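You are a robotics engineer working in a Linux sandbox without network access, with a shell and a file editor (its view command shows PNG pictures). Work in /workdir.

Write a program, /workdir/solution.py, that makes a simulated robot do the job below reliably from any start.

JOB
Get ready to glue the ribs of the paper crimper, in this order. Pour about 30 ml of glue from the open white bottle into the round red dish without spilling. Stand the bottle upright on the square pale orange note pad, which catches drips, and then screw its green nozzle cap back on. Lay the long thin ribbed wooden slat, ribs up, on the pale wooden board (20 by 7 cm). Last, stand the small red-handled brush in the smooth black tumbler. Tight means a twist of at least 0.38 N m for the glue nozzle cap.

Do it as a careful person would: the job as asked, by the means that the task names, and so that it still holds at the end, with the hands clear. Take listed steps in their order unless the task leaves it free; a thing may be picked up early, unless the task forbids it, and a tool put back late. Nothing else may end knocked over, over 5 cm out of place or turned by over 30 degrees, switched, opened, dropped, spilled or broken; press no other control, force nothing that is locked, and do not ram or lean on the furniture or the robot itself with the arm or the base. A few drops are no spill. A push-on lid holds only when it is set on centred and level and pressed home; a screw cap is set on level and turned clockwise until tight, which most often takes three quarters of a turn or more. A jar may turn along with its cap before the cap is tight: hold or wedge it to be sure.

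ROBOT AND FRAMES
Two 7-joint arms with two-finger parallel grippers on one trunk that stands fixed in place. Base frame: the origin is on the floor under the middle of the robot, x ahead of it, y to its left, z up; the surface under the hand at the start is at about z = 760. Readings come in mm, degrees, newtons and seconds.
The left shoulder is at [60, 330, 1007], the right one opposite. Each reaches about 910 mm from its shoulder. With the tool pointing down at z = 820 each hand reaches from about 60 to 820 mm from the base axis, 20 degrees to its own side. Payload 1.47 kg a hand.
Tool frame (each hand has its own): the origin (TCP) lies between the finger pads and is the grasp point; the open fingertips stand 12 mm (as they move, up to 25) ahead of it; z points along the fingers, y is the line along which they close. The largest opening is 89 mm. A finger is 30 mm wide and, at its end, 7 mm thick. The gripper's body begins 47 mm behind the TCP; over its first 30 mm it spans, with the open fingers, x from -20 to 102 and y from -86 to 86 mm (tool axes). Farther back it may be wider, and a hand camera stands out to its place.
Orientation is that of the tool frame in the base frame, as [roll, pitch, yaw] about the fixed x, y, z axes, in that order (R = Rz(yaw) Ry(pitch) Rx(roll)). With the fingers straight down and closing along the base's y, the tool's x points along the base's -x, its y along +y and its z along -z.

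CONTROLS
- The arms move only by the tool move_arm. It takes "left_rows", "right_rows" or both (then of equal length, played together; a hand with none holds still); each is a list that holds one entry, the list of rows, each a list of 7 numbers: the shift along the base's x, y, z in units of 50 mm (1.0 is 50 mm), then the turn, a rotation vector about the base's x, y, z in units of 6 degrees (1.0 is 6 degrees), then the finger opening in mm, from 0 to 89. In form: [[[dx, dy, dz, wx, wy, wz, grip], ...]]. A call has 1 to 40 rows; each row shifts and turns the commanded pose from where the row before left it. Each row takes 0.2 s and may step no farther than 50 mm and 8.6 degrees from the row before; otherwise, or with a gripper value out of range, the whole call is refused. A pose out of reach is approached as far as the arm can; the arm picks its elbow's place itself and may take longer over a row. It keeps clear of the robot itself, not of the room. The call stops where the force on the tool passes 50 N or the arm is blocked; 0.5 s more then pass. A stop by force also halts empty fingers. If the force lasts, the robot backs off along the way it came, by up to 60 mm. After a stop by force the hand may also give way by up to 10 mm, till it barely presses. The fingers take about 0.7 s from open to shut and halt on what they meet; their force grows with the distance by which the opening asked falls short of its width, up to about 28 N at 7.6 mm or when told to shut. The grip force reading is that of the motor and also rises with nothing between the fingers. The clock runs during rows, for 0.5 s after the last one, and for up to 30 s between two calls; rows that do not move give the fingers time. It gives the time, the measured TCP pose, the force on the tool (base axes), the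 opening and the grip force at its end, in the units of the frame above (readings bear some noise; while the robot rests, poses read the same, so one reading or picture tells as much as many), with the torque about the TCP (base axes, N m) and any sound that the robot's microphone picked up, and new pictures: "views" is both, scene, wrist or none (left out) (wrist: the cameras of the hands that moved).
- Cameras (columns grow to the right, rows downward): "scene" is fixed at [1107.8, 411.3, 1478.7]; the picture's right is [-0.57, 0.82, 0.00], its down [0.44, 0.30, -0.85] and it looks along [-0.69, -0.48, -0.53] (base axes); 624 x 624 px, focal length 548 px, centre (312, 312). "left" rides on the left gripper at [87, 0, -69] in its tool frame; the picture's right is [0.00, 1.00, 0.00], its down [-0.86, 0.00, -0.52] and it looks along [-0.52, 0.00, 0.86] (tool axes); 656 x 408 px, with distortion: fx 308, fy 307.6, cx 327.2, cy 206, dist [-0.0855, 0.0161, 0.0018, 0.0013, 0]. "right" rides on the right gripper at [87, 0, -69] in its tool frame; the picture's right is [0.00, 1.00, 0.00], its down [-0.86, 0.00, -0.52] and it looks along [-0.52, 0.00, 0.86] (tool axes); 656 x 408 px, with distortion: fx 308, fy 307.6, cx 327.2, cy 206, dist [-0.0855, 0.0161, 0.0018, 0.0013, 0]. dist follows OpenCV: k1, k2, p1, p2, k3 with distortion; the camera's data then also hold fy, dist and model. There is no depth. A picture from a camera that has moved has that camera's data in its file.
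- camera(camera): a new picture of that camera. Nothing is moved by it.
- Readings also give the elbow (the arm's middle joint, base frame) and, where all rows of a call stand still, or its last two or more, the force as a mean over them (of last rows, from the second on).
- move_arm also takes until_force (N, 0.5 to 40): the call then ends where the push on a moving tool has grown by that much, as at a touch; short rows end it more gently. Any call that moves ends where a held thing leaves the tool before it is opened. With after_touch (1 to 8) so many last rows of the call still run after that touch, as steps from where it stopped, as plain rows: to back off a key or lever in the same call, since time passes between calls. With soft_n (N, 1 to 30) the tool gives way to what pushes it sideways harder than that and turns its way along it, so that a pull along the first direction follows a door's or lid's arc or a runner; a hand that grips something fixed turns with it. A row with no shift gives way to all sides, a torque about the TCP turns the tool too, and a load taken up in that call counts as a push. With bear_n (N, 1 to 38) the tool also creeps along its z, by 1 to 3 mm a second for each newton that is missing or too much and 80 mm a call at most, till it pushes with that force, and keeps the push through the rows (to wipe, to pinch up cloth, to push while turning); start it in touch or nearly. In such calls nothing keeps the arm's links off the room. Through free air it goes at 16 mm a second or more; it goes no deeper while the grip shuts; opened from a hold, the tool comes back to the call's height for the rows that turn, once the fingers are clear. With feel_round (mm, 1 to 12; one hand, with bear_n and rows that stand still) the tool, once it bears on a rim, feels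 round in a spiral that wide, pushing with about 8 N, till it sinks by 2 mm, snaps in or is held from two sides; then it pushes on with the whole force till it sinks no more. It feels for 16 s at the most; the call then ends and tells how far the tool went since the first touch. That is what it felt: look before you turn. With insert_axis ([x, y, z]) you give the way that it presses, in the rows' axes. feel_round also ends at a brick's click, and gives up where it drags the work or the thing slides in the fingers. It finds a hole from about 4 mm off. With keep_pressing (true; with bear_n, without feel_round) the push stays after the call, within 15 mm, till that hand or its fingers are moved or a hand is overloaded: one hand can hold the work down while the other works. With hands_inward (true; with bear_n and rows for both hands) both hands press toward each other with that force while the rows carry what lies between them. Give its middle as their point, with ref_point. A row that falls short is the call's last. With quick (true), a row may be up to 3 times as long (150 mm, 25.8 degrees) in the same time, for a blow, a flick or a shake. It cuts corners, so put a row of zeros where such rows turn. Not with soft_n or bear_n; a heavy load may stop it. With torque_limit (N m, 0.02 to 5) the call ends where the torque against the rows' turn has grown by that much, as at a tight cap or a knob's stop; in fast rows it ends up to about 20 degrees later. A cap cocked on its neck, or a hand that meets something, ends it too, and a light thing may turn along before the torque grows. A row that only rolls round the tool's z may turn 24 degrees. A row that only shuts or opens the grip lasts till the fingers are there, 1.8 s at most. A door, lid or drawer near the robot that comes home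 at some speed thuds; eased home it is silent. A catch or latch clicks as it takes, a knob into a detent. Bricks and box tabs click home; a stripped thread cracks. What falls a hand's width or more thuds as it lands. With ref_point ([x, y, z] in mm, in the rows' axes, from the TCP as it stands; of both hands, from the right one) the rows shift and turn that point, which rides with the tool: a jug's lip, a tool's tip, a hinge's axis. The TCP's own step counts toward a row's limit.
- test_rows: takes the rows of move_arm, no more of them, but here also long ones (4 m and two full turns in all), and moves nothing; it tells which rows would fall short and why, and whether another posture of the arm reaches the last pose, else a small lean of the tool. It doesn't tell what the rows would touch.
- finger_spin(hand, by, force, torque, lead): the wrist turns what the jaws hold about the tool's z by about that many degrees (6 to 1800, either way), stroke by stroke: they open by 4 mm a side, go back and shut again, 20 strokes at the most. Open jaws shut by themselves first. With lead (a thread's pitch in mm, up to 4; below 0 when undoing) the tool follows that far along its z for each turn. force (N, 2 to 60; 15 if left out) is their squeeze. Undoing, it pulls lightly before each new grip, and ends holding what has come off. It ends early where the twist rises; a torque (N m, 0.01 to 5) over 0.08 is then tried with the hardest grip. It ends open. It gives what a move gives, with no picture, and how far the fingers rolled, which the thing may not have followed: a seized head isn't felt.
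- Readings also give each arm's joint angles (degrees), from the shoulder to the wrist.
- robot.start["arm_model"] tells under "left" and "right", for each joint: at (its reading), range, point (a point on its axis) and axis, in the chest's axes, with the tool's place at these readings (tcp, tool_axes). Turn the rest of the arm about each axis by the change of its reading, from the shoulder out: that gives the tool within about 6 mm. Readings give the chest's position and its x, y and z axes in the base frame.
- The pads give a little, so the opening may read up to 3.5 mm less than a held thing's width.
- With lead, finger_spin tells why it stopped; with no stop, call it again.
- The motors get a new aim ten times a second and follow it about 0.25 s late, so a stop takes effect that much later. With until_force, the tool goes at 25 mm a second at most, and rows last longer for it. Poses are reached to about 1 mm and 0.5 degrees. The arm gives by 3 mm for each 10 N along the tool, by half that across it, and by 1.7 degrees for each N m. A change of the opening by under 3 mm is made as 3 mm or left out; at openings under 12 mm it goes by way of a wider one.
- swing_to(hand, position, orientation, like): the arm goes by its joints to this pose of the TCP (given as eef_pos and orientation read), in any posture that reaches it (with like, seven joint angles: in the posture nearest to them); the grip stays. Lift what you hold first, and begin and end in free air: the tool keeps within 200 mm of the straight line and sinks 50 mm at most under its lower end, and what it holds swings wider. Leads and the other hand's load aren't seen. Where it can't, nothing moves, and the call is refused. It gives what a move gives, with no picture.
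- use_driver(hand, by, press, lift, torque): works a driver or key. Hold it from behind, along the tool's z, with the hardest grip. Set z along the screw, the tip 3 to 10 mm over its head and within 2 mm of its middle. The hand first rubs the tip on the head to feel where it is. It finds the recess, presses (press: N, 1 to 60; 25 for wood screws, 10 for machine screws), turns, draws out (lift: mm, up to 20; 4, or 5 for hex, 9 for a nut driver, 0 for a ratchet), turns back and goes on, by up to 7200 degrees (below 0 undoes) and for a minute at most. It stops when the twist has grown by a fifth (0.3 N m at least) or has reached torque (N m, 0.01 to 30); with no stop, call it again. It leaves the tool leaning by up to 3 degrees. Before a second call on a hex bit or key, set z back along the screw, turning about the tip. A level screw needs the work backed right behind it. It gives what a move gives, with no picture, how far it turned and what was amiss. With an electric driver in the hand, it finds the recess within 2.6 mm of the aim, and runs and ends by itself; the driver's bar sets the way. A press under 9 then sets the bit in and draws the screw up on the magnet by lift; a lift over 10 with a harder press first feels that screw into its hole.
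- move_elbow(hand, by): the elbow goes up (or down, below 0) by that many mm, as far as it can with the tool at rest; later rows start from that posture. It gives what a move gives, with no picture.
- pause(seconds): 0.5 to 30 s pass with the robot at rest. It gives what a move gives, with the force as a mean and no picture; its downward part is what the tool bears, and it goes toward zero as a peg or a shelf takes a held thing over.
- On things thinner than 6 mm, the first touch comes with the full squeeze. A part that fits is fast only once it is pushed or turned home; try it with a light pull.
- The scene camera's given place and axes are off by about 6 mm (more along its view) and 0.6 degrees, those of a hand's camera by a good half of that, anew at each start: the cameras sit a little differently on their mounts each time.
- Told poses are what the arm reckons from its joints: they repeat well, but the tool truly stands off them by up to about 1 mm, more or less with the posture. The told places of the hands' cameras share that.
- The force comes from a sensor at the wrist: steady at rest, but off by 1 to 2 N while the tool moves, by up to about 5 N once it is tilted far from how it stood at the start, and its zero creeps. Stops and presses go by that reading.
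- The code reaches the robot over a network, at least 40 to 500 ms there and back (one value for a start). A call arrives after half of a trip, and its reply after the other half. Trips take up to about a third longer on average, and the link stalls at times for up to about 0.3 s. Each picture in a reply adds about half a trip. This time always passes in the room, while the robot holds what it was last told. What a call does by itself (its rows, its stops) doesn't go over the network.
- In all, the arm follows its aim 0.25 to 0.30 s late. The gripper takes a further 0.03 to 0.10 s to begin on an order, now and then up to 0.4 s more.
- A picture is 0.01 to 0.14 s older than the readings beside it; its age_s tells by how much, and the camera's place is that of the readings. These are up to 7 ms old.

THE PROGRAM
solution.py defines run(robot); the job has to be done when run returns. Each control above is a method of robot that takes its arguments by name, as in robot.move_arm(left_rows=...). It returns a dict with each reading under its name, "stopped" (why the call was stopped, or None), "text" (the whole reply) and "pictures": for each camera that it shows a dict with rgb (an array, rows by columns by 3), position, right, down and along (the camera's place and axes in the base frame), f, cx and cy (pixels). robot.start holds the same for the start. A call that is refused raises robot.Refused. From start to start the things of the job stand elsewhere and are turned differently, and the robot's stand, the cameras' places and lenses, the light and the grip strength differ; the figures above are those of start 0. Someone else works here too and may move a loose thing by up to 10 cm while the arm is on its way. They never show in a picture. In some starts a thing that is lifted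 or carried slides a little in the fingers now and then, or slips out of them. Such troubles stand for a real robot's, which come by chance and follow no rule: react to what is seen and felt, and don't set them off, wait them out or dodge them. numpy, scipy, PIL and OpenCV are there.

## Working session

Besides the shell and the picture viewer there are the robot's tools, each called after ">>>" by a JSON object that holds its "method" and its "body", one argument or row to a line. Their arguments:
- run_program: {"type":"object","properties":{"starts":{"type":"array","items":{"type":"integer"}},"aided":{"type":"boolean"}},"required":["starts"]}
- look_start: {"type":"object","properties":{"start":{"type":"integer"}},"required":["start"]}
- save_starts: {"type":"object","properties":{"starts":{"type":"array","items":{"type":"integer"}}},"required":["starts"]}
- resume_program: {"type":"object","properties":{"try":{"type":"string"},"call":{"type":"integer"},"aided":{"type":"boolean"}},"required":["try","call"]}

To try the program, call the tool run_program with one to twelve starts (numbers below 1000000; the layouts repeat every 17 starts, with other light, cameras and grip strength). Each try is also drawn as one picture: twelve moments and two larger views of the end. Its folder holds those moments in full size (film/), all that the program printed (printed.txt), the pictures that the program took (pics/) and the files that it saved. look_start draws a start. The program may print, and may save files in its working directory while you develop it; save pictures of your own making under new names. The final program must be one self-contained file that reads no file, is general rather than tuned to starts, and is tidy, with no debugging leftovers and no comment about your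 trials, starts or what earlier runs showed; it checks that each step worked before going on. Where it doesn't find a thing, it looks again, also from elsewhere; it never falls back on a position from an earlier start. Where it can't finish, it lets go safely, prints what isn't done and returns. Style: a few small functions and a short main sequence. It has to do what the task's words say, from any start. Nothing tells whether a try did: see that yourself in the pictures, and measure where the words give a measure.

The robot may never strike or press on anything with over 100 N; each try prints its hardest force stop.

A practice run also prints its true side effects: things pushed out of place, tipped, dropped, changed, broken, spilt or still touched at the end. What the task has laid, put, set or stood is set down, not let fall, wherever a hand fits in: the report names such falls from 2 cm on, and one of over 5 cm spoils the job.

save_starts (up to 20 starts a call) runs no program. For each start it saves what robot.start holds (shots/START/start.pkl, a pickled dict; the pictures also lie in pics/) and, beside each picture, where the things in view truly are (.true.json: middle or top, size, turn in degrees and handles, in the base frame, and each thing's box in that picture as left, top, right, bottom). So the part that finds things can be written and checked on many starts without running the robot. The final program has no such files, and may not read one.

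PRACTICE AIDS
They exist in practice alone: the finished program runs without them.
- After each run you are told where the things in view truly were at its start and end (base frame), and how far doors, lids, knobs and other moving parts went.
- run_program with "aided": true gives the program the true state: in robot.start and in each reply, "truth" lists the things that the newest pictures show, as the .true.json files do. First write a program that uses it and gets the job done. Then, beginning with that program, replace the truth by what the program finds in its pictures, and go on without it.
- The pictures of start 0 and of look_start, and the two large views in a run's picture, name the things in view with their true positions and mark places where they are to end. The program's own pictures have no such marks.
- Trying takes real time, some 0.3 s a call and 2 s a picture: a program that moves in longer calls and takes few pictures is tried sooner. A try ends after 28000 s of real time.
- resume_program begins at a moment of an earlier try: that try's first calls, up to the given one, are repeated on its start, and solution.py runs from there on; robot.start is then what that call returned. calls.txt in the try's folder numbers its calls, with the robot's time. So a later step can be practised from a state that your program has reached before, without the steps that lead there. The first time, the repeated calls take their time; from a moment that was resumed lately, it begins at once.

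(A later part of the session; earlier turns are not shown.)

```bash
cd /workdir && sed -n 520,930p solution.py
```

```text
def refine(views, model, pose, reach, rounds=9, count=160):
    """The best pose near this one; reach is how far to look, in shifts along and turns about the model's axes."""
    def poses(steps):
        return pose @ Pose(steps[:, :3], turn_matrix(steps[:, 3:]))

    reach, cloud = np.array(reach, float), RANDOM.normal(0, 0.5, (5 * count, 6))
    for spread in np.geomspace(np.clip(reach[:3].max() / 2, 1, 4), 0.3, rounds):
        score = match(views, model, *poses(cloud * reach), spread)[0] - 0.01 * (cloud ** 2).sum(1)
        best = cloud[np.argsort(-score)[:12]]
        cloud = best[RANDOM.integers(6, size=count)] + RANDOM.normal(0, 0.2, (count, 12)) @ (best - best.mean(0))
        cloud += RANDOM.normal(0, 0.01, cloud.shape)
    positions, axes = poses(best[:5].mean(0, keepdims=True) * reach)
    return Fit(Pose(positions[0], axes[0]), *(value[0] for value in match(views, model, positions, axes, 0.8)))


def likelier(narrow, wide):
    """Of two fits, the one from the wider search only if it is clearly better."""
    return wide if wide.score > narrow.score + 0.06 else narrow


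def polish(views, model, pose, turn):
    """Cameras disagree by a few mm, so each view gets a fit of its own, and these are pooled."""
    fits = [refine([view], model, pose, (4, 4, 0, 0, 0, turn), 6) for view in views]
    evidence = np.array([fit.score * (fit.count + DOUBT) for fit in fits])
    weights, count = evidence.clip(0.01) ** 2, sum(fit.count for fit in fits)
    position = np.average([fit.pose.position for fit in fits], 0, weights)
    axes = Rotation.from_matrix([fit.pose.axes for fit in fits]).mean(weights).as_matrix()
    return Fit(Pose(position, axes), evidence.sum() / (count + DOUBT), count)


def find(views, name, area=AREA, z=TABLE):
    """The best fit of a thing that stands or lies in its usual way within an area."""
    model, (period, step) = MODELS[name], YAWS.get(name, (0, 0))
    bold = Model(*(field[model.room[:, 1] > 4] for field in model))
    grids = np.meshgrid(np.arange(*area[0], 7.0), np.arange(*area[1], 7.0), [z], np.arange(0, period, step) if step else [0])
    guesses = np.stack(grids, -1).reshape(-1, 4)
    for part, spread, keep in ((Model(*(field[::3] for field in bold)), 4, 6000), (bold, 4, 1000), (model, 2, 1000)):
        guesses = guesses + RANDOM.uniform(-0.5, 0.5, guesses.shape) * [7, 7, 0, step]
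        score = match(views, part, guesses[:, :3], upright(guesses[:, 3]), spread)[0]
        best = guesses[np.argsort(-score)[:min(keep, len(score) // 10)]]
        guesses = np.repeat(best, 8, 0)
    fits = []
    while len(best) and len(fits) < 4:
        fit = refine(views, model, Pose(best[0, :3], upright(best[0, 3])), (np.ptp(model.point[:, 0]) / 8 + 4, 8, 0, 0, 0, step))
        fits.append(polish(views, model, fit.pose, step / 3) if len(views) > 1 else fit)
        same = (abs((best[:, :3] - fit.pose.position) @ fit.pose.axes) < model.point.max(0) + 5).all(1)
        best = best[1:][~(same & (level(best[:, 3]) @ fit.pose.axes[:, 0] > 0.9 if period > 180 else same))[1:]]
    return max(fits, key=lambda fit: fit.score)


DISH_RADIUS, DISH_FLOOR, PUDDLE_DEPTH = 38.0, 9.3, 5.0


def glue_amount(view, dish):
    """The ml of glue in the dish, by its bright edge, which first spreads over the floor and then climbs the wall."""
    way = np.arange(6, DISH_RADIUS + 16, 0.2)
    radius, depth = np.minimum(way, DISH_RADIUS), PUDDLE_DEPTH + (way - DISH_RADIUS).clip(0)
    around = level(bearing(dish.position - view.position) + np.r_[-50:-13, 14:51])
    shore = dish.position + column(DISH_FLOOR + depth) * UP + radius[:, None] * around[:, None]
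    light = view.read(tones(view.rgb, 0.7)[0], shore)
    drop = np.nan_to_num(light[:, :-10] - light[:, 10:])
    edge, strength = np.argmax(drop, 1) + 5, drop.max(1)
    return np.median(np.where(strength > 0.18, np.pi * radius[edge] ** 2 * depth[edge] / 1000, 0))


# ---------------------------------------------------------------- other things on the table

CELL, CORNER, CELLS = 7.0, np.array([120.0, -700.0, TABLE]), (120, 200, 30)


def clutter_distance(views, posts):
    """A function that gives the distance of points from things that stand up from the table, save the posts.

    A place is taken if no view sees bare table through it, and two see something where another sees table."""
    places = CORNER + CELL * np.stack(np.indices(CELLS), -1)
    strange = []
    for view in views:
        light, red, blue = tones(view.rgb, 1.2)
        wood, glare = (abs(red - 0.16) < 0.19) & (blue < -0.2) & (light > 4.0), (light > 5.35) & (abs(red) < 0.15)
        strange.append(np.float32(~wood & ~glare))
    bare = ndimage.binary_erosion(np.any([view.read(image, places[:, :, 0]) == 0 for view, image in zip(views, strange)], 0))
    taken = np.zeros(CELLS, bool)
    for k in range(3, 22):
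        seen = np.array([view.read(image, places[:, :, k]) for view, image in zip(views, strange)])
        grounds = [view.position + (places[:, :, k] - view.position) / (1 - k * CELL / (view.position[2] - TABLE)) for view in views]
        behind = np.array([ndimage.map_coordinates(bare, ((ground - CORNER) / CELL)[..., :2].transpose(2, 0, 1), order=0) for ground in grounds])
        possible = ~(seen < 0.5).any(0) & (seen > 0.5).any(0) & (post_gap(places[:, :, 0], posts) > 25)
        sure = ndimage.binary_opening(possible & (((seen > 0.5) & behind).sum(0) >= 2), np.ones((2, 2)))
        taken[:, :, :k + 1] |= ndimage.binary_dilation(sure, np.ones((3, 3)), 16, possible)[..., None]
    field = CELL * (ndimage.distance_transform_edt(~taken) - 0.5) if taken.any() else np.full(CELLS, 999.0)
    return lambda points: ndimage.map_coordinates(field, np.moveaxis((points - CORNER) / CELL, -1, 0), order=1, cval=999.0)


# ---------------------------------------------------------------- driving the robot

Held = namedtuple("Held", "hand grasp")


class Things(dict):
    def __missing__(self, name):
        raise Trouble(f"the {name} was not found")


class Bot:
    """The robot with its newest readings, and what it knows of the things and of the job."""

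    def __init__(self, robot):
        self.robot, self.reading = robot, dict(robot.start)
        self.arms = {hand: Arm(robot.start, hand) for hand in HANDS}
        self.grip, self.mounts = {hand: OPEN for hand in HANDS}, {hand: [] for hand in HANDS}
        self.things, self.held, self.placed, self.views, self.misses = Things(), {}, set(), [], []
        self.glue, self.cap_turn, self.tight = 0.0, 0.0, False
        self.clutter = lambda points: np.full(points.shape[:-1], 999.0)

    def call(self, control, **arguments):
        try:
            self.reading.update(getattr(self.robot, control)(**arguments))
        except self.robot.Refused as refusal:
            raise Trouble(f"{control} was refused: {refusal}") from refusal
        require(not self.lost(), f"the {' and the '.join(self.lost())} slipped out of the fingers")

    def lost(self):
        return [name for name, held in self.held.items() if self.width(held.hand) < 8]

    def pose(self, hand):
        axes = Rotation.from_euler("xyz", self.reading[hand + "_orientation"], degrees=True).as_matrix()
        return Pose(np.array(self.reading[hand + "_eef_pos"], float), axes)

    def joints(self, hand):
        return np.array(self.reading[hand + "_joint angles"], float)

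    def width(self, hand):
        return self.reading[hand + "_width"]

    def load(self, hand):
        return next((name for name, held in self.held.items() if held.hand == hand), None)

    def where(self, name):
        if name not in self.held:
            return self.things[name]
        return self.pose(self.held[name].hand) @ self.held[name].grasp.inverse()

    def posts(self, names):
        standing = [(self.things[name].position, POSTS[name]) for name in names if name in self.things and name not in self.held]
        return [(x, y, radius, z + height) for (x, y, z), posts in standing for radius, height in posts if z < TABLE + 50]

    def hull(self, hand, joints=None):
        """Centres and radii of spheres that cover an arm and its load, or only the arm at other joint angles."""
        joints, name = (self.joints(hand), self.load(hand)) if joints is None else (joints, None)
        (centres,), radii, _ = self.arms[hand].hull(joints[None], self.width(hand))
        if name is None:
            return centres, radii
        return np.r_[centres, self.where(name).place(LOAD_BALLS[name][:, :3])], np.r_[radii, LOAD_BALLS[name][:, 3]]

    def is_at(self, hand, goal, slack):
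        miss = goal.inverse() @ self.pose(hand)
        return length(miss.position) < slack and length(turn_between(np.eye(3), miss.axes)) < slack / 2

    def play(self, hand, poses, step=40, turn=8, **options):
        """Moves along straight legs through these poses; tells why it was stopped, if it was."""
        rows = []
        for start, end in zip([self.pose(hand), *poses], poses):
            shift, spin = end.position - start.position, turn_between(start.axes, end.axes)
            count = int(max(length(shift) / step, length(spin) / turn)) + 1
            rows += [[*(shift / count / 50).tolist(), *(spin / count / 6).tolist(), float(self.grip[hand])]] * count
        for first in range(0, len(rows), 40):
            self.call("move_arm", **{hand + "_rows": [rows[first:first + 40]]}, **options)
            if self.reading["stopped"]:
                return self.reading["stopped"]
        return ""

    def move(self, hand, *poses, **pace):
        """Moves through free air. Rows count from the last aim, which a press leaves off, so a miss is made up once."""
        stop = self.play(hand, poses, **pace)
        if not (stop or self.is_at(hand, poses[-1], 3)) and length(self.reading[hand + "_contact_force"]) < 8:
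            stop = self.play(hand, poses[-1:], **pace)
        require(self.is_at(hand, poses[-1], 8), f"the {hand} hand did not arrive {stop}".strip())

    def jaws(self, hand, opening):
        self.grip[hand] = opening
        self.call("move_arm", **{hand + "_rows": [[[0, 0, 0, 0, 0, 0, float(opening)]]]})

    def view(self, hand):
        """A new picture. The first ones also tell, by the open fingers in them, where the camera truly sits."""
        self.call("camera", camera=hand)
        picture, tool = self.reading["pictures"][hand], self.pose(hand)
        if len(self.mounts[hand]) < 3:
            told = View(picture, picture["position"])
            fingers = refine([told], FINGER_MODEL, tool, (6, 6, 6, 0, 0, 0), 12).pose
            self.mounts[hand].append((told.position - fingers.position) @ tool.axes)
        position = tool.position + tool.axes @ np.median(self.mounts[hand], 0)
        return View(picture, position) if self.load(hand) else View(picture, position, tool, self.width(hand))

    def plans(self, hands, route, options, swing=True, count=600, **how):
        """The ways to follow a route with one of these hands, the best first."""
        found = [plan for hand in hands for plan in Planner(self, hand, **how).search(route, options, swing, count)]
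        require(found, "no way was found that is in reach and clear")
        return sorted(found, key=lambda plan: plan.cost)

    def begin(self, route, plans):
        """Swings to the beginning of a route, by one plan after another till the arm's posture allows the rest."""
        for _ in range(6):
            require(plans, "the arm has no posture for the way")
            plan, way = plans[0], route(**plans[0].choice)
            angles = Rotation.from_matrix(way.take[0].axes).as_euler("xyz", degrees=True)
            with suppress(Trouble):
                self.call("swing_to", hand=plan.hand, position=way.take[0].position.tolist(), orientation=angles.tolist(),
                          like=plan.first.tolist())
                joints = self.joints(plan.hand)
                as_planned = abs(joints - plan.first).max() < 8
                if self.is_at(plan.hand, way.take[0], 12) and (as_planned or plan.planner.play(way, joints[None], False)[0] < np.inf):
                    return plan
            plans = [other for other in plans if abs(other.first - plan.first).max() > 20]
        raise Trouble("the arm cannot swing there")

    def swing(self, hands, route, options, **how):
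        return self.begin(route, self.plans(hands, route, options, **how))


# ---------------------------------------------------------------- routes
# Each gives a function from free choices (numbers, or arrays of them) to a Route, and the values of those choices.

HEADINGS = np.arange(-180, 180, 10)
CAMERA = Pose(np.array([87.0, 0, -69]), turn_matrix(-31 * LEFT))
BOTTLE_HEIGHTS, BOTTLE_REACH = [0, 72, 108, 109, 126], [29, 29, 13, 15, 11.5]
PAD_TOP, BOARD_TOP, TUMBLER_FLOOR, BRUSH_END = 10, 12, 5, 82.5
SAFE_TILT = 55
APPROACH, RETREAT = 100, 60


def approach(pose, back=APPROACH):
    """The poses that lead from high above, and then along the fingers, to a grasp."""
    before = pose.back(back)
    return [Pose(before.position.clip((0, -999, HOVER), (620, 999, 9999)), pose.axes), before, pose]


def hold_of(bot, name, grasp):
    """Where a thing is, and the tool's pose in its frame: this one, unless it is held already."""
    return bot.where(name), bot.held[name].grasp if name in bot.held else grasp


def transfer(bot, name, grasp, height, path, dislike):
    """Takes a thing unless it is held, lifts it, carries it along a path and leaves it at the end."""
    source, grasp = hold_of(bot, name, grasp)
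    carry = [pose @ grasp for pose in [source.at(bot.things[name].position[2] + height)] + path]
    return Route([] if name in bot.held else approach(source @ grasp), carry, approach(carry[-1], RETREAT)[1::-1], grasp, dislike)


def pouring(dish, heading, tilt, skew):
    """The pose of the bottle with its lip over the dish's middle, as low as the dish's rim and the table allow."""
    heights = np.arange(NECK_TOP + 1)
    bulge = np.interp(heights, BOTTLE_HEIGHTS, BOTTLE_REACH) - BOTTLE_REACH[-1]
    sine, cosine = np.sin(np.radians(tilt)), np.cos(np.radians(tilt))
    behind, below = (NECK_TOP - heights) * sine - bulge * cosine, (NECK_TOP - heights) * cosine + bulge * sine
    lip = Pose(np.max(np.clip(109 - behind, 25, 58) + below) * UP, turn_matrix(tilt * LEFT))
    return dish.facing(heading) @ lip @ Pose(-np.array([BOTTLE_REACH[-1], 0, NECK_TOP]), upright(-skew))


def bottle_route(bot, by_dish):
    """Takes the bottle across its flat sides, and carries it to the pad, straight or by way of the dish."""
    def route(side, skew, pitch, spout, stand):
        source, grasp = hold_of(bot, "bottle", Pose(56 * UP, attitude(side + skew, pitch)))
        goal, path, heading = bot.things["pad"].raised(PAD_TOP).facing(stand - grasp.heading), [], (source @ grasp).heading
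        if by_dish:
            path = [pouring(bot.things["dish"], spout, tilt, grasp.heading) for tilt in (0, SAFE_TILT, SAFE_TILT, 80, 105)]
            path[:2] = path[0].at(TABLE + 150), path[1].raised(40)
            path += path[2::-1]
        turns = abs(wrap(spout - heading)) + abs(wrap(stand - spout)) if by_dish else abs(wrap(stand - heading))
        return transfer(bot, "bottle", grasp, 150, path + [goal.at(TABLE + 150), goal],
                        (skew / 20) ** 2 + abs(pitch - 25) / 30 + turns / 600)
    return route, {"side": [0, 180], "skew": np.arange(-30, 31, 5), "pitch": [20, 25, 30, 35], "spout": HEADINGS, "stand": HEADINGS}


def hold_route(bot, sides=(0, 180)):
    """Holds the standing bottle low and by the fingertips, which leaves room above it for the other hand."""
    def route(side, skew, pitch):
        bottle, grasp = bot.things["bottle"], Pose(np.array([-10, 0, 52]), attitude(0 * pitch, pitch))
        return Route(approach(bottle.facing(bottle.yaw + side + skew) @ grasp), dislike=(skew / 12) ** 2 + abs(pitch - 15) / 3)
    return route, {"side": sides, "skew": np.arange(-30, 31, 5), "pitch": [12, 15, 18]}


CAP_GRASP = Pose(26.5 * UP, attitude(0, 90))


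def cap_route(bot):
    def route(heading, yaw):
        seat = bot.things["bottle"].raised(CAP_SEAT).facing(yaw)
        return transfer(bot, "cap", Pose(0 * UP, upright(heading)) @ CAP_GRASP, PAD_TOP + NECK_TOP + 20,
                        [seat.raised(NECK_TOP + 20 - CAP_SEAT), seat], abs(yaw) / 200)
    return route, {"heading": HEADINGS, "yaw": HEADINGS}


def righting_route(bot):
    """Takes the fallen cap across its skirt, from the nozzle's side, and tips it back on its base."""
    def route(side, lean, turn):
        cap, skirt = bot.things["fallen cap"], Pose(SKIRT * UP, np.eye(3))
        grasp = Pose(skirt.position, attitude(side, 90 + np.where(side, -lean, lean))).back(15.5)
        goal = cap.facing(cap.yaw + turn) @ Pose(17 * UP, turn_matrix(-95 * LEFT)) @ skirt.inverse()
        return transfer(bot, "fallen cap", grasp, 60, [goal.raised(60), goal], abs(turn) / 180)
    return route, {"side": [0, 180], "lean": np.arange(35, 61, 5), "turn": HEADINGS}


def screw_route(bot, hold):
    """Comes down on the cap and makes a stroke, with the camera away from the holding hand's or straight over it."""
    def route(side):
        start, end = (bot.things["cap"].facing(hold.heading + side + turn) @ CAP_GRASP for turn in (45, -45))
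        return Route(approach(start), leave=[end])
    return route, {"side": [0, 180]}


SLAT_CHOICES = {"side": [0, 180], "along": np.r_[-80:81:10, -120, 120], "lean": [0, 0, 0, -3, 3, -6, 6, -12, 12], "end": [0, 180],
                "height": [30, 60, 100, 150, 190]}


def slat_grasp(side, along, lean):
    """The fingertips reach to the table and pinch the slat's edges."""
    return Pose(column(along) * AHEAD + 24.5 * UP, attitude(side, 90 + lean))


def crowding(bot, name, grasp):
    """A cost for fingers that would come down on the board beside a thing, or where a grasp has failed before."""
    source = bot.where(name)
    tool, tips = source @ grasp, np.array([(x, y, 25) for x in (-15, 0, 15) for y in (-25, 25)])
    gap = length((abs((bot.things["board"].inverse() @ tool).place(tips)[..., :2]) - BOARD).clip(0)).min(-1)
    return 8 * lack(gap, 12) * (source.position[2] < TABLE + 5) + sum(4 * lack(length(tool.position - miss), 90) for miss in bot.misses)


def slat_route(bot):
    def route(side, along, lean, end, height, slide):
        board = bot.things["board"]
        goal = board.facing(board.yaw + end) @ Pose(column(slide) * AHEAD + BOARD_TOP * UP, np.eye(3))
        grasp = slat_grasp(side, along, lean)
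        return transfer(bot, "slat", grasp, height, [goal.at(TABLE + height), goal],
                        crowding(bot, "slat", grasp) + (along / 60) ** 2 + abs(lean) / 3 + (slide / 15) ** 2 + height / 100)
    return route, {**SLAT_CHOICES, "slide": [0, 0, 0, -10, 10, -20, 20]}


def offer_route(bot):
    """Takes the upturned slat and holds it level across the robot's front."""
    def route(side, along, lean, end, height, out):
        goal, grasp = Pose(column(out) * AHEAD + HOVER * UP, upright(90 + end)), slat_grasp(side, along, lean)
        return transfer(bot, "upturned slat", grasp, height, [goal],
                        crowding(bot, "upturned slat", grasp) + (along / 25) ** 2 + abs(lean) / 3)
    return route, {**SLAT_CHOICES, "out": [450, 480, 510]}


def roll_route(bot, hand):
    """Comes to the offered slat's end, with the fingers over and under it, rolls half a turn and leaves."""
    end = Pose(bot.where("upturned slat").raised(2.5).position, attitude(-90 * bot.arms[hand].sign, 0)).back(130)

    def route(way):
        rolls = [end @ Pose(0 * UP, upright(way * angle)) for angle in (90, 0, -90)]
        return Route(approach(rolls[0]) + rolls[1:] + [rolls[2].back(APPROACH)])
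    return route, {"way": [1, -1]}


def brush_route(bot):
    """Takes the brush by its metal band and stands it up with the bristles on top."""
    def route(side, lean, heading):
        grasp = Pose(np.array([42, 0, 5]), attitude(side, 90 + np.where(side, -lean, lean))).back(20)
        goal = Pose(bot.things["tumbler"].position + (TUMBLER_FLOOR + BRUSH_END) * UP, attitude(heading, 0))
        goal = goal @ Pose(-5 * UP, np.eye(3))
        return transfer(bot, "brush", grasp, 250, [goal.raised(160), goal], abs(lean - 10) / 15)
    return route, {"side": [0, 180], "lean": [0, 5, 10, 15, 20, 25], "heading": HEADINGS}


def lookout_route(bot, hand, point, drop):
    """Points a camera at a place, past the tall things and the other arm, also once that has come down by drop."""
    centres, radii = bot.hull(other_hand(hand))
    centres, radii = np.r_[centres, centres - drop * UP], np.r_[radii, radii]

    def route(heading, pitch, distance):
        eye = Pose(point, attitude(heading, pitch)).back(column(distance))
        sight = eye.place(np.linspace(0, distance - 90, 12, axis=-1)[..., None] * UP)
        gap = np.minimum(ball_gap(sight, np.zeros(12), centres, radii), post_gap(sight, bot.posts(POSTS)).min(-1))
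        return Route([eye @ CAMERA.inverse()], dislike=6 * lack(gap.clip(-20), 45) + distance / 400)
    return route, {"heading": HEADINGS, "pitch": [40, 50, 60], "distance": [330, 400, 470, 540, 610]}


# ---------------------------------------------------------------- looking about

STATIONS = np.array([(640, 170, 1030), (480, 130, 1030), (260, 110, 1060), (380, 290, 1030)])
PARKING = np.array([330, 500, 1100])
BASES = {"bottle": ("pad", PAD_TOP, (36, 36)), "cap": ("bottle", CAP_SEAT, (6, 6)),
         "slat": ("board", BOARD_TOP, BOARD), "upturned slat": ("board", BOARD_TOP, BOARD)}
FALLEN = {"fallen cap": "cap", "upturned slat": "slat"}
NEEDED = {"bottle": 0.3, "cap": 0.53, "fallen cap": 0.52, "brush": 0.58, "slat": 0.42, "upturned slat": 0.43}
SEEN = 0.15


def go_to(bot, hand, position, pitch):
    def route(heading):
        return Route([Pose(position, attitude(heading, pitch))], dislike=abs(heading) / 30)
    bot.swing([hand], route, {"heading": np.arange(-20, 21, 10)}, count=200)


def park(bot, hand):
    place = PARKING * [1, bot.arms[hand].sign, 1]
    if length(bot.pose(hand).position - place) > 10:
        go_to(bot, hand, place, 90)


def offset(pose, base):
    """How far a pose is from the middle of a base, along and across that."""
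    return abs((base.inverse() @ pose).position[:2])


def locate(bot, views, name):
    """Notes where a thing is: on the base where it belongs, on the table or, though it shows less well, where it was."""
    if name == "upturned slat":
```

```bash
cd /workdir && sed -n 930,1384p solution.py
```

```text
    if name == "upturned slat":
        board = bot.things["board"].place(np.vstack([box(*BOARD + 6, z)[0] for z in (0, BOARD_TOP)]))
        views = [copy(view).hide(board) for view in views]
    need, before, fit = NEEDED.get(name, 0.35), bot.things.pop(name, None), find(views, name)
    if name in BASES and BASES[name][0] in bot.things.keys() - bot.held.keys():
        base, height, extent = bot.things[BASES[name][0]], *BASES[name][1:]
        on_top = find(views, name, base.position[:2, None] + [-70, 70], base.position[2] + height)
        if on_top.score > max(need, 0.75 * fit.score) and all(offset(on_top.pose, base) < extent):
            fit = on_top
    if name == "cap" and find(views, "fallen cap", fit.pose.position[:2, None] + [-30, 30]).score > max(need, fit.score):
        return
    if fit.score > need:
        bot.things[name] = fit.pose
    elif before and refine(views, MODELS[name], before, (3, 3, 0, 0, 0, 1)).score > 0.7 * need:
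        bot.things[name] = before


def survey(bot, spread):
    """Looks over the table with the free hands, from places that vary by spread, and notes where the things are."""
    free = [hand for hand in HANDS if not bot.load(hand)]
    bot.views = views = []
    for station in STATIONS:
        for side in HANDS:
            hand = side if side in free else other_hand(side)
            with suppress(Trouble):
                go_to(bot, hand, station * [1, bot.arms[side].sign, 1] + spread * RANDOM.uniform((-1, -1, 0), 1), 60)
                views.append(bot.view(hand))
    for hand in free:
        park(bot, hand)
    require(views, "the table cannot be seen")
    for name in ("pad", "board", "dish", "tumbler", "bottle", "cap", "slat", "brush", *FALLEN):
        if name not in bot.held and FALLEN.get(name) not in bot.things:
            locate(bot, views, name)
    if "bottle" in bot.things.keys() - bot.held.keys():
        bot.things["bottle"] = refine(views, MODELS["bottle"], bot.things["bottle"], (2, 2, 0, 0, 0, 60)).pose
    bot.clutter = clutter_distance(views, bot.posts(POSTS))


def watch(bot, hand, name):
    """Checks that a thing is still where it was, not shifted even along its length, and notes its place; gives the view."""
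    model = CAPPED if name == "bottle" and "cap" in bot.placed else MODELS[name]
    view, size = bot.view(hand), model.point.max(0)[:2]
    fit = likelier(*(refine([view], model, bot.things[name], (along, 9, 0, 0, 0, 3), count=240) for along in (9, size[0])))
    require(fit.score > SEEN and all(offset(fit.pose, bot.things[name]) < 7 + size / 10), f"the {name} is not where it was")
    bot.things[name] = fit.pose
    return view


def stand_by(bot, hand, point, drop):
    """Brings a free hand to where it sees a place that the working hand's own camera cannot see."""
    bot.swing([hand], *lookout_route(bot, hand, point, drop), count=400)


def regard(bot, name, *others):
    """Notes how a thing sits in the fingers, by that hand's view and any others; gives that view."""
    hand = bot.held[name].hand
    view = bot.view(hand)
    fit = likelier(*(refine([view, *others], MODELS[name], bot.where(name), (6, 3, 6, 0, tilt, 0), 12) for tilt in (0, 12)))
    require(fit.score > SEEN, f"the {name} does not show in the fingers")
    bot.held[name] = Held(hand, fit.pose.inverse() @ bot.pose(hand))
    return view


# ---------------------------------------------------------------- handling things

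Grip = namedtuple("Grip", "opening leaving least most flat clear")
Grip.__doc__ = """The openings before and after a grasp, the least and most width in it, whether the thing lies flat,
and how high over the table it is clear of the place where it is set down."""
GRIPS = {"bottle": Grip(OPEN, OPEN, 36, 52, False, 150), "cap": Grip(42, 42, 26, 32, False, 155),
         "slat": Grip(36, 42, 16, 23, True, 40), "upturned slat": Grip(36, 42, 16, 23, True, 40),
         "brush": Grip(36, 26, 12, 19, True, 250), "fallen cap": Grip(46, 46, 26, 33, True, 60)}


def touch_down(bot, hand, goal, slack=7):
    """Lowers a hand till it bears on something, which has to be at about the goal."""
    require(not bot.play(hand, [goal.raised(slack + 3)], step=5, until_force=5), f"the {hand} hand met something too soon")
    require(bot.play(hand, [goal.raised(-slack)], step=2, until_force=3), f"the {hand} hand met nothing")


def shut_on(bot, hand, name):
    bot.jaws(hand, 0)
    require(GRIPS[name].least < bot.width(hand) < GRIPS[name].most, f"the fingers did not close on the {name}")


def seize(bot, hand, name, route, choice):
    """Closes in on a thing and shuts the fingers on it, looking at it anew at every stage."""
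    grip = GRIPS[name]
    for back in (APPROACH, 65, 35, 22 * grip.flat):
        watch(bot, hand, name)
        bot.grip[hand] = grip.opening
        bot.move(hand, route(**choice).take[-1].back(back), step=30)
    if grip.flat:
        touch_down(bot, hand, route(**choice).take[-1], 15)
    shut_on(bot, hand, name)
    if grip.flat:
        watch(bot, hand, name)


def take(bot, name, route, options, hands=HANDS, count=600, **how):
    """Picks a thing up unless it is held, and lifts it; gives the hand and the choice for the rest of the route."""
    how.update(handled=name, opening=GRIPS[name].opening, count=count)
    if name in bot.held:
        _, hand, choice, *_ = bot.plans([bot.held[name].hand], route, options, swing=False, **how)[0]
    else:
        _, hand, choice, *_ = bot.swing(hands, route, options, **how)
        bot.misses.append(route(**choice).take[-1].position)
        seize(bot, hand, name, route, choice)
        bot.misses.pop()
        bot.held[name] = Held(hand, route(**choice).grasp)
        bot.placed.discard(name)
    bot.move(hand, route(**choice).carry[0], step=25)
    return hand, choice


def release(bot, hand, name):
    """Opens the fingers and draws them back."""
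    bot.things[name] = bot.where(name)
    bot.held.pop(name, None)
    bot.placed.add(name)
    bot.jaws(hand, GRIPS[name].leaving)
    bot.move(hand, bot.pose(hand).back(RETREAT), step=20)


def clear_away(bot, hand):
    """Takes an empty hand up and to its side."""
    pose = bot.pose(hand)
    bot.move(hand, pose.at(max(pose.position[2], HOVER)))
    bot.jaws(hand, OPEN)
    park(bot, hand)


def set_down(bot, name, route, options):
    """Takes a thing unless it is held, and lets go of it where it meets the table at the route's end."""
    hand, choice = take(bot, name, route, options)
    bot.move(hand, route(**choice).carry[-2], route(**choice).carry[-1].raised(18), step=30, turn=6)
    touch_down(bot, hand, route(**choice).carry[-1], 12)
    release(bot, hand, name)
    clear_away(bot, hand)


def put_back(bot, name):
    """Sets a thing down where it was taken from."""
    def route(turn, height):
        goal = bot.things[name].facing(bot.things[name].yaw + turn)
        return transfer(bot, name, None, height, [goal.at(TABLE + height), goal], abs(turn) / 90 + height / 200)
    set_down(bot, name, route, {"turn": HEADINGS, "height": GRIPS[name].clear + np.array([0, 55, 110])})


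def rests_on_base(bot, name, extent):
    """Whether a thing was set down, is on top of its base, and is this near the middle of that."""
    if name not in bot.placed or not {name, BASES[name][0]} <= bot.things.keys():
        return False
    pose, base, height = bot.things[name], bot.things[BASES[name][0]], BASES[name][1]
    return abs(pose.position[2] - base.position[2] - height) < 5 and all(offset(pose, base) < extent)


# ---------------------------------------------------------------- the glue

DOSE, AFTERFLOW = 30.0, 1.5


def is_poured(bot):
    return bot.glue > DOSE - AFTERFLOW


def pour_glue(bot):
    route, options = bottle_route(bot, by_dish=True)
    hand, choice = take(bot, "bottle", route, options, count=1500, into="dish")

    def tip(tilt, lift=0, turn=6):
        grasp = bot.held["bottle"].grasp
        bot.move(hand, pouring(bot.things["dish"], choice["spout"], tilt, grasp.heading).raised(lift) @ grasp, step=25, turn=turn)

    regard(bot, "bottle")
    bot.move(hand, route(**choice).carry[1], step=25, turn=6)
    over_dish = bot.pose(hand)
    try:
        for lift in (40, 0):
            tip(SAFE_TILT, lift)
            watch(bot, hand, "dish")
        regard(bot, "bottle")
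        meter_out(bot, hand, tip)
    finally:
        tip(SAFE_TILT)
        bot.call("pause", seconds=3)
        tip(SAFE_TILT, 40)
        bot.move(hand, over_dish, step=25, turn=6)
    stand_bottle(bot)


def meter_out(bot, hand, tip):
    """Tilts the bottle on, slowly once the glue runs, till the dish holds the dose."""
    tilt, amounts, dish = SAFE_TILT, [0, 0], bot.things["dish"]
    while not is_poured(bot):
        require(tilt < 110, "no more glue comes out")
        tilt += 0.4 if bot.glue > 6 else 1.5
        tip(tilt, turn=0.5)
        view = bot.view(hand)
        dish = refine([view], RIM, dish, (3, 3, 2, 0, 0, 0), 16).pose
        amounts.append(glue_amount(view, dish))
        bot.glue = np.median(amounts[-3:])


def is_on_pad(bot):
    return rests_on_base(bot, "bottle", 16)


def stand_bottle(bot):
    route, options = bottle_route(bot, by_dish=False)
    hand, choice = take(bot, "bottle", route, options)
    helper = other_hand(hand)
    bot.move(hand, route(**choice).carry[-2], route(**choice).carry[-1].raised(60), step=25, turn=6)
    stand_by(bot, helper, bot.things["pad"].raised(PAD_TOP).position, 60)
    regard(bot, "bottle", watch(bot, helper, "pad"))
    touch_down(bot, hand, route(**choice).carry[-1])
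    watch(bot, helper, "pad")
    require(all(offset(bot.where("bottle"), bot.things["pad"]) < 10), "the bottle is not in the middle of the pad")
    release(bot, hand, "bottle")
    park(bot, helper)
    clear_away(bot, hand)


# ---------------------------------------------------------------- the cap

TWIST = 0.5
AT_NECK = {"handled": "bottle", "opening": GRIPS["cap"].opening, "room": 15}


def is_capped(bot):
    return rests_on_base(bot, "cap", 6)


def is_tight(bot):
    return bot.tight


def put_cap_on(bot):
    """Lowers the cap over the neck, again and a little aside if it lands on the rim, and lets it rest there."""
    route, options = cap_route(bot)
    hand, choice = take(bot, "cap", route, options, into="bottle")

    def over_rim(gap, aside=0):
        position, axes = route(**choice).carry[-1].raised(NECK_TOP + gap - CAP_SEAT)
        return Pose(position + aside, axes)

    for gap in (20, 8):
        bot.move(hand, over_rim(gap), step=25, turn=6)
        ring = refine([regard(bot, "cap")], RING, bot.things["bottle"], (7, 7, 0, 0, 0, 0))
        require(ring.score > SEEN, "the bottle's neck does not show")
        bot.things["bottle"] = ring.pose
    for aside in (0.7 * np.sqrt(count) * level(137.5 * count) for count in range(25)):
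        bot.move(hand, over_rim(4, aside))
        require(bot.play(hand, [over_rim(-15, aside)], step=2, until_force=3), "the cap has missed the neck")
        if bot.pose(hand).position[2] < over_rim(-5).position[2]:
            bot.cap_turn = 0.0
            release(bot, hand, "cap")
            clear_away(bot, hand)
            return
    raise Trouble("the cap does not settle on the neck")


def plan_holds(bot):
    """The ways for a free hand to hold the bottle so that the other can reach its cap, the best first."""
    found = []
    for hand, side in [(hand, side) for hand in HANDS for side in (0, 180) if not bot.load(hand)]:
        with suppress(Trouble):
            route, options = hold_route(bot, [side])
            plan = bot.plans([hand], route, options, count=400, handled="bottle")[0]
            screw = bot.plans([other_hand(hand)], *screw_route(bot, route(**plan.choice).take[-1]), beside=plan.last, **AT_NECK)[0]
            found.append(plan._replace(cost=plan.cost + screw.cost))
    require(found, "the hands cannot both reach the bottle")
    return sorted(found, key=lambda plan: plan.cost)


def screw_cap(bot):
    if "cap" not in bot.things:
        set_down(bot, "fallen cap", *righting_route(bot))
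        del bot.things["fallen cap"]
        return
    if not is_capped(bot):
        put_cap_on(bot)
    hold = hold_route(bot)[0]
    _, holder, choice, *_ = bot.begin(hold, plan_holds(bot))
    seize(bot, holder, "bottle", hold, choice)
    watch(bot, holder, "bottle")
    bot.things["cap"] = bot.things["bottle"].raised(CAP_SEAT)
    screw, options = screw_route(bot, bot.pose(holder))
    _, capper, choice, *_ = bot.swing([other_hand(holder)], screw, options, **AT_NECK)
    bot.grip[capper] = GRIPS["cap"].opening
    bot.move(capper, *screw(**choice).take[1:], step=20)
    tighten(bot, capper, bot.pose(holder).heading + choice["side"])
    bot.move(capper, bot.pose(capper).raised(APPROACH), step=20)
    clear_away(bot, capper)
    release(bot, holder, "bottle")
    clear_away(bot, holder)


def stroke(bot, hand, heading, angle, pace):
    """Grips the cap, turns it clockwise by the angle or till it resists, and lets go; tells whether it resisted."""
    start, end = (bot.things["cap"].facing(heading + way * angle / 2) @ CAP_GRASP for way in (1, -1))
    bot.move(hand, start)
    shut_on(bot, hand, "cap")
    stop = bot.play(hand, [Pose(bot.pose(hand).position, end.axes)], turn=pace, bear_n=5, torque_limit=TWIST)
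    bot.cap_turn += wrap(start.yaw - bot.pose(hand).yaw)
    bot.jaws(hand, GRIPS["cap"].leaving)
    return "torque" in stop


def tighten(bot, hand, heading):
    """Turns the cap on till it twice withstands the twist. If it binds early, it is cocked and is turned back."""
    stops = 0
    for _ in range(14):
        stops = stops + 1 if stroke(bot, hand, heading, 90, 2 if stops else 5) else 0
        if stops and bot.cap_turn < 100:
            stops = 0
            stroke(bot, hand, heading, -90, 5)
        if stops == 2:
            bot.tight = True
            return
    raise Trouble("the cap does not get tight")


# ---------------------------------------------------------------- the slat and the brush

def is_on_board(bot):
    return rests_on_base(bot, "slat", (45, 12))


def lay_slat(bot):
    if "slat" not in bot.things:
        turn_slat_over(bot)
    set_down(bot, "slat", *slat_route(bot))


def turn_slat_over(bot):
    """One hand offers the upturned slat and lets go, the other rolls it over by its end, the first takes it again."""
    offer, options = offer_route(bot)
    hand, choice = take(bot, "upturned slat", offer, options)
    bot.move(hand, offer(**choice).carry[-1], step=30)
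    helper, grasp, hold = other_hand(hand), bot.held["upturned slat"].grasp, bot.pose(hand)
    roll, options = roll_route(bot, helper)
    _, before, *rolls, after = roll(**bot.swing([helper], roll, options, beside=bot.joints(hand)).choice).take
    bot.grip[helper] = OPEN
    bot.move(helper, before, rolls[0], step=20)
    bot.jaws(helper, 0)
    require(1.5 < bot.width(helper) < 8, "the other hand has missed the slat")
    del bot.held["upturned slat"]
    bot.jaws(hand, 50)
    bot.move(hand, hold.raised(30))
    bot.play(helper, rolls[1:])
    if not bot.is_at(helper, rolls[-1], 8):
        bot.move(helper, rolls[1], rolls[0])
    bot.move(hand, hold.raised(-3), step=15)
    shut_on(bot, hand, "slat")
    bot.things["slat"], bot.held["slat"] = bot.things.pop("upturned slat"), Held(hand, grasp)
    bot.jaws(helper, OPEN)
    bot.move(helper, after, step=20)
    clear_away(bot, helper)


def is_in_tumbler(bot):
    """Whether the brush has left its place on the table and shows in the tumbler's dark mouth."""
    if "brush" in bot.held or "brush" in bot.things.keys() - bot.placed or "tumbler" not in bot.things:
        return False
    mouth = bot.things["tumbler"].place(np.array([oval(radius, 125, 48)[0] for radius in range(4, 26, 2)]))
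    return any(np.mean(view.read(view.rgb[..., 0] - view.rgb[..., 1], mouth) > 12) > 0.015 for view in bot.views)


def stand_brush(bot):
    route, options = brush_route(bot)
    hand, choice = take(bot, "brush", route, options, into="tumbler")
    helper = other_hand(hand)
    bot.move(hand, route(**choice).carry[-2], step=30)
    stand_by(bot, helper, bot.things["tumbler"].raised(165).position, 100)
    regard(bot, "brush", watch(bot, helper, "tumbler"))
    bot.move(hand, route(**choice).carry[-2])
    touch_down(bot, hand, route(**choice).carry[-1].raised(6), 18)
    watch(bot, helper, "tumbler")
    require(length(offset(bot.where("brush"), bot.things["tumbler"])) < 25, "the brush is not in the tumbler")
    bot.move(hand, bot.pose(hand).raised(3))
    release(bot, hand, "brush")
    del bot.things["brush"]
    park(bot, helper)
    clear_away(bot, hand)


# ---------------------------------------------------------------- the job

Step = namedtuple("Step", "do is_done words")
STEPS = [Step(pour_glue, is_poured, "pour the glue into the dish"),
         Step(stand_bottle, is_on_pad, "stand the bottle on the pad"),
         Step(screw_cap, is_tight, "screw the cap on tight"),
         Step(lay_slat, is_on_board, "lay the slat on the board"),
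         Step(stand_brush, is_in_tumbler, "stand the brush in the tumbler")]
ROUNDS = 20


def steps_left(bot):
    return [step for step in STEPS if not step.is_done(bot)]


def back_off(bot):
    """Takes the hands out of the work, the higher one first; what they still carry, they keep."""
    for name in bot.lost():
        del bot.held[name]
    for hand in sorted(HANDS, key=lambda hand: -bot.pose(hand).position[2]):
        name, pose = bot.load(hand), bot.pose(hand)
        with suppress(Trouble):
            if name:
                bot.move(hand, pose.raised(max(0, TABLE + GRIPS[name].clear - bot.where(name).position[2])), step=25)
                continue
            bot.jaws(hand, np.clip(bot.width(hand) + 16, bot.grip[hand], OPEN))
            if pose.position[2] < HOVER - 10:
                bot.move(hand, pose.back(RETREAT), step=20)
            clear_away(bot, hand)


def unload(bot, names):
    """Puts these things back if they are still held."""
    for name in bot.held.keys() & names:
        try:
            put_back(bot, name)
        except Trouble as trouble:
            print(f"Putting the {name} back: {trouble}.")
            back_off(bot)


def give_up(bot):
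    """Frees the hands; what cannot be put back is set down right where it is."""
    unload(bot, list(bot.held))
    for name, (hand, _) in list(bot.held.items()):
        with suppress(Trouble):
            bot.play(hand, [bot.pose(hand).at(TABLE)], step=5, until_force=4)
            release(bot, hand, name)
    back_off(bot)
    print("Not done:", "; ".join(step.words for step in steps_left(bot)) or "the last look over the table")


def run(robot):
    """Looks over the table and does the first step that is left, till a look shows that none is."""
    bot, troubles = Bot(robot), 0
    for _ in range(ROUNDS):
        carried = list(bot.held)
        try:
            survey(bot, min(20 * troubles, 50))
            if not steps_left(bot):
                print(f"Done, with about {bot.glue + AFTERFLOW:.0f} ml of glue in the dish.")
                return
            steps_left(bot)[0].do(bot)
        except Trouble as trouble:
            print(f"Beginning again: {trouble}.")
            troubles += 1
            back_off(bot)
            unload(bot, carried + [name for name in GRIPS if GRIPS[name].flat])
    give_up(bot)
```

```bash
cd /workdir && ls runs/048_start414 runs/048_start414/film && ls runs/048_start414/pics | head -20 && ls dev && cat runs/048_start414/printed.txt | head; cat src/z_dev.py
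```

```text
runs/048_start414:
calls.txt
film
film.png
pics
printed.txt
solution.py

runs/048_start414/film:
00_0s.png
01_25s.png
02_74s.png
03_96s.png
04_125s.png
05_156s.png
06_186s.png
07_259s.png
08_321s.png
09_399s.png
10_480s.png
11_612s.png
000_left.json
000_left.png
000_right.json
000_right.png
000_scene.json
000_scene.png
002_left.json
002_left.png
005_right.json
005_right.png
007_left.json
007_left.png
010_right.json
010_right.png
012_left.json
012_left.png
015_right.json
015_right.png
017_left.json
017_left.png
base.py
c1.py
c2.py
c3.py
cam.py
chk.py
e1.py
e2.py
e3.py
e4.py
ed.py
ends.py
f1.py
f2.py
fake.py
g1.py
g2.py
g5.py
g6.py
kin.py
lg.py
m1.py
mont.py
p1.py
p10.py
p2.py
p3.py
p4.py
p5.py
p6.py
p7.py
p8.py
p9.py
pc.py
plot.py
r.py
s1.py
s2.py
sc.py
st.py
t1.py
t2.py
t3.py
u1.py
u2.py
u3.py
u4.py
u5.py
v0.py
v1.py
v10.py
v2.py
v3.py
v4.py
v5.py
v6.py
v7.py
v8.py
v9.py
w1.py
w10.py
w11.pkl
w11.py
w12.py
w13.py
w14.py
w2.py
w3.py
w4.py
w5.py
w6.py
w8.py
w9.py
Done, with about 30 ml of glue in the dish.


# ================= development logging
import pickle, sys, time, traceback
NAMES={'white glue bottle':'bottle','glue nozzle cap':'cap','glue dish':'dish','sticky notes':'pad','three-rib crimper slat':'slat','scrap board':'board','glue brush':'brush','black tumbler':'tumbler'}
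LOG=[]; TRUTH={}; STATE={}
def _note(rep):
    t=rep.get('truth')
    if t:
        for x in (t['things'] if isinstance(t,dict) else t): TRUTH[NAMES.get(x['name'],x['name'])]=dict(x,when=len(LOG))
def _stack(depth=2):
    f=sys._getframe(depth); out=[]
    while f and f.f_code.co_name not in('attempt','_run','run'):
        if f.f_code.co_name[0] not in '_<': out.append(f.f_code.co_name)
        f=f.f_back
    return '/'.join(out[::-1])
def _r(x,n=1): return np.round(np.asarray(x,float),n).tolist()
TEXT=open('log.txt','w'); _print=print
def say(*a): _print(f"[{STATE.get('n',0):3d} t={STATE['bot'].reading['time']:6.1f}]",*a,file=TEXT,flush=True)
def print(*a): _print(f"[{STATE.get('n',0)}]",*a); _print(*a,file=TEXT,flush=True)
_call,_view,_refine,_find,_amount,_plans,_run=Bot.call,Bot.view,refine,find,glue_amount,Bot.plans,run
def _logged_call(self,control,**a):
    STATE['bot']=self; self.reading.pop('truth',None)
    try: _call(self,control,**a)
    except Trouble as e: STATE['n']=STATE.get('n',0)+1; say('REFUSED',_stack(),e); raise
    STATE['n']=STATE.get('n',0)+1; r=self.reading; _note(r)
    if control=='camera': return
    h=a.get('hand') or ('left' if 'left_rows' in a else 'right')
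    extra=[l for l in r['text'].split('\n') if l and not l.startswith(('left','right','time','chest','stopped','taken'))]
    where=_stack()
    if control=='swing_to':
        d=self.joints(h)-a['like']
        if abs(d).max()>8: say('POSTURE',where,h,_r(a['like'],0),'->',_r(self.joints(h),0))
    if r['stopped'] or extra or where.endswith('jaws') and not self.grip[h] or 'stroke' in where and a.get('bear_n') or a.get('bear_n'):
        say(where,h,r[h+'_eef_pos'],r[h+'_orientation'],'F',r[h+'_contact_force'],'T',r[h+'_torque'],'w',r[h+'_width'],(r['stopped'] or '').split('): ')[-1][:(200 if a.get('feel_round') else 32)],*extra)
def _logged_view(self,hand):
    v=_view(self,hand)
    LOG.append(dict(n=STATE['n'],tag=_stack(),hand=hand,position=v.position.copy(),tool=tuple(self.pose(hand)),width=self.width(hand),time=self.reading['time'],
        truth={k:dict(x) for k,x in TRUTH.items()},things={k:tuple(p) for k,p in self.things.items()},held={k:(x.hand,tuple(x.grasp)) for k,x in self.held.items()},fits=[]))
    return v
CENTRE={'bottle':63,'cap':23,'dish':23,'pad':5,'slat':2.5,'board':6,'brush':5,'tumbler':62.5,'upturned slat':2.5,'fallen cap':11}
def _err(name,pose):
    if name.split()[-1] not in TRUTH: return ''
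    t=TRUTH[name.split()[-1]]; c=pose.place(np.array([[0,0,CENTRE[name]]]))[0]
    tilt=np.degrees(np.arccos(np.clip(pose.axes[2,2],-1,1)))
    return f"err {_r(c-t['centre'])} yaw {wrap(pose.yaw-t['yaw'],YAWS.get(name,(1e-3,))[0]):.0f} tilt {tilt:.0f}/{t['tilt']}"+(' (old)' if t['when']<len(LOG)-1 else '')
def _logged_refine(views,model,pose,reach,*a,**k):
    fit=_refine(views,model,pose,reach,*a,**k); caller=sys._getframe(1).f_code.co_name
    if caller not in('find','polish','view'):
        name=next((n for n,m in MODELS.items() if m is model),'dish' if model is RIM else 'bottle')
        d=pose.inverse()@fit.pose
        LOG[-1]['fits'].append((name,tuple(pose),tuple(fit.pose),fit.score,fit.count))
        if caller!='meter_out': say(_stack(),name,f'score {fit.score:.2f}/{fit.count:.0f} moved',_r(d.position),_r(turn_between(np.eye(3),d.axes),0),_err(name,fit.pose))
        else: STATE['rim']=f'rim {fit.score:.2f} {_r(fit.pose.position)}'
    return fit
def _logged_find(views,name,*a,**k):
    fit=_find(views,name,*a,**k); say('find',name,f'score {fit.score:.2f}/{fit.count:.0f}',_r(fit.pose.position,0),_r(fit.pose.yaw,0),_err(name,fit.pose)); return fit
def _logged_amount(view,dish):
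    a=_amount(view,dish); b=STATE['bot']; up=b.where('bottle').axes[2,2]
    say(f'glue {a:.1f} tilt {np.degrees(np.arccos(up)):.1f}',STATE.get('rim'),TRUTH.get('bottle',{}).get('tilt','')); return a
def _logged_plans(self,*a,**k):
    STATE['bot']=self; p=_plans(self,*a,**k); w=_stack()
    if 'go_to' not in w or p[0].cost>2: say(w,f'plan {p[0].cost:.1f}',p[0].hand,{n:int(v) for n,v in p[0].choice.items()},_r(p[0].first,0))
    return p
Bot.call,Bot.view,refine,find,glue_amount,Bot.plans=_logged_call,_logged_view,_logged_refine,_logged_find,_logged_amount,_logged_plans
ROUNDS=10
def run(robot):
    _note(robot.start)
    try: _run(robot)
    except Exception: print(traceback.format_exc())
    pickle.dump(LOG,open('log.pkl','wb'))
```

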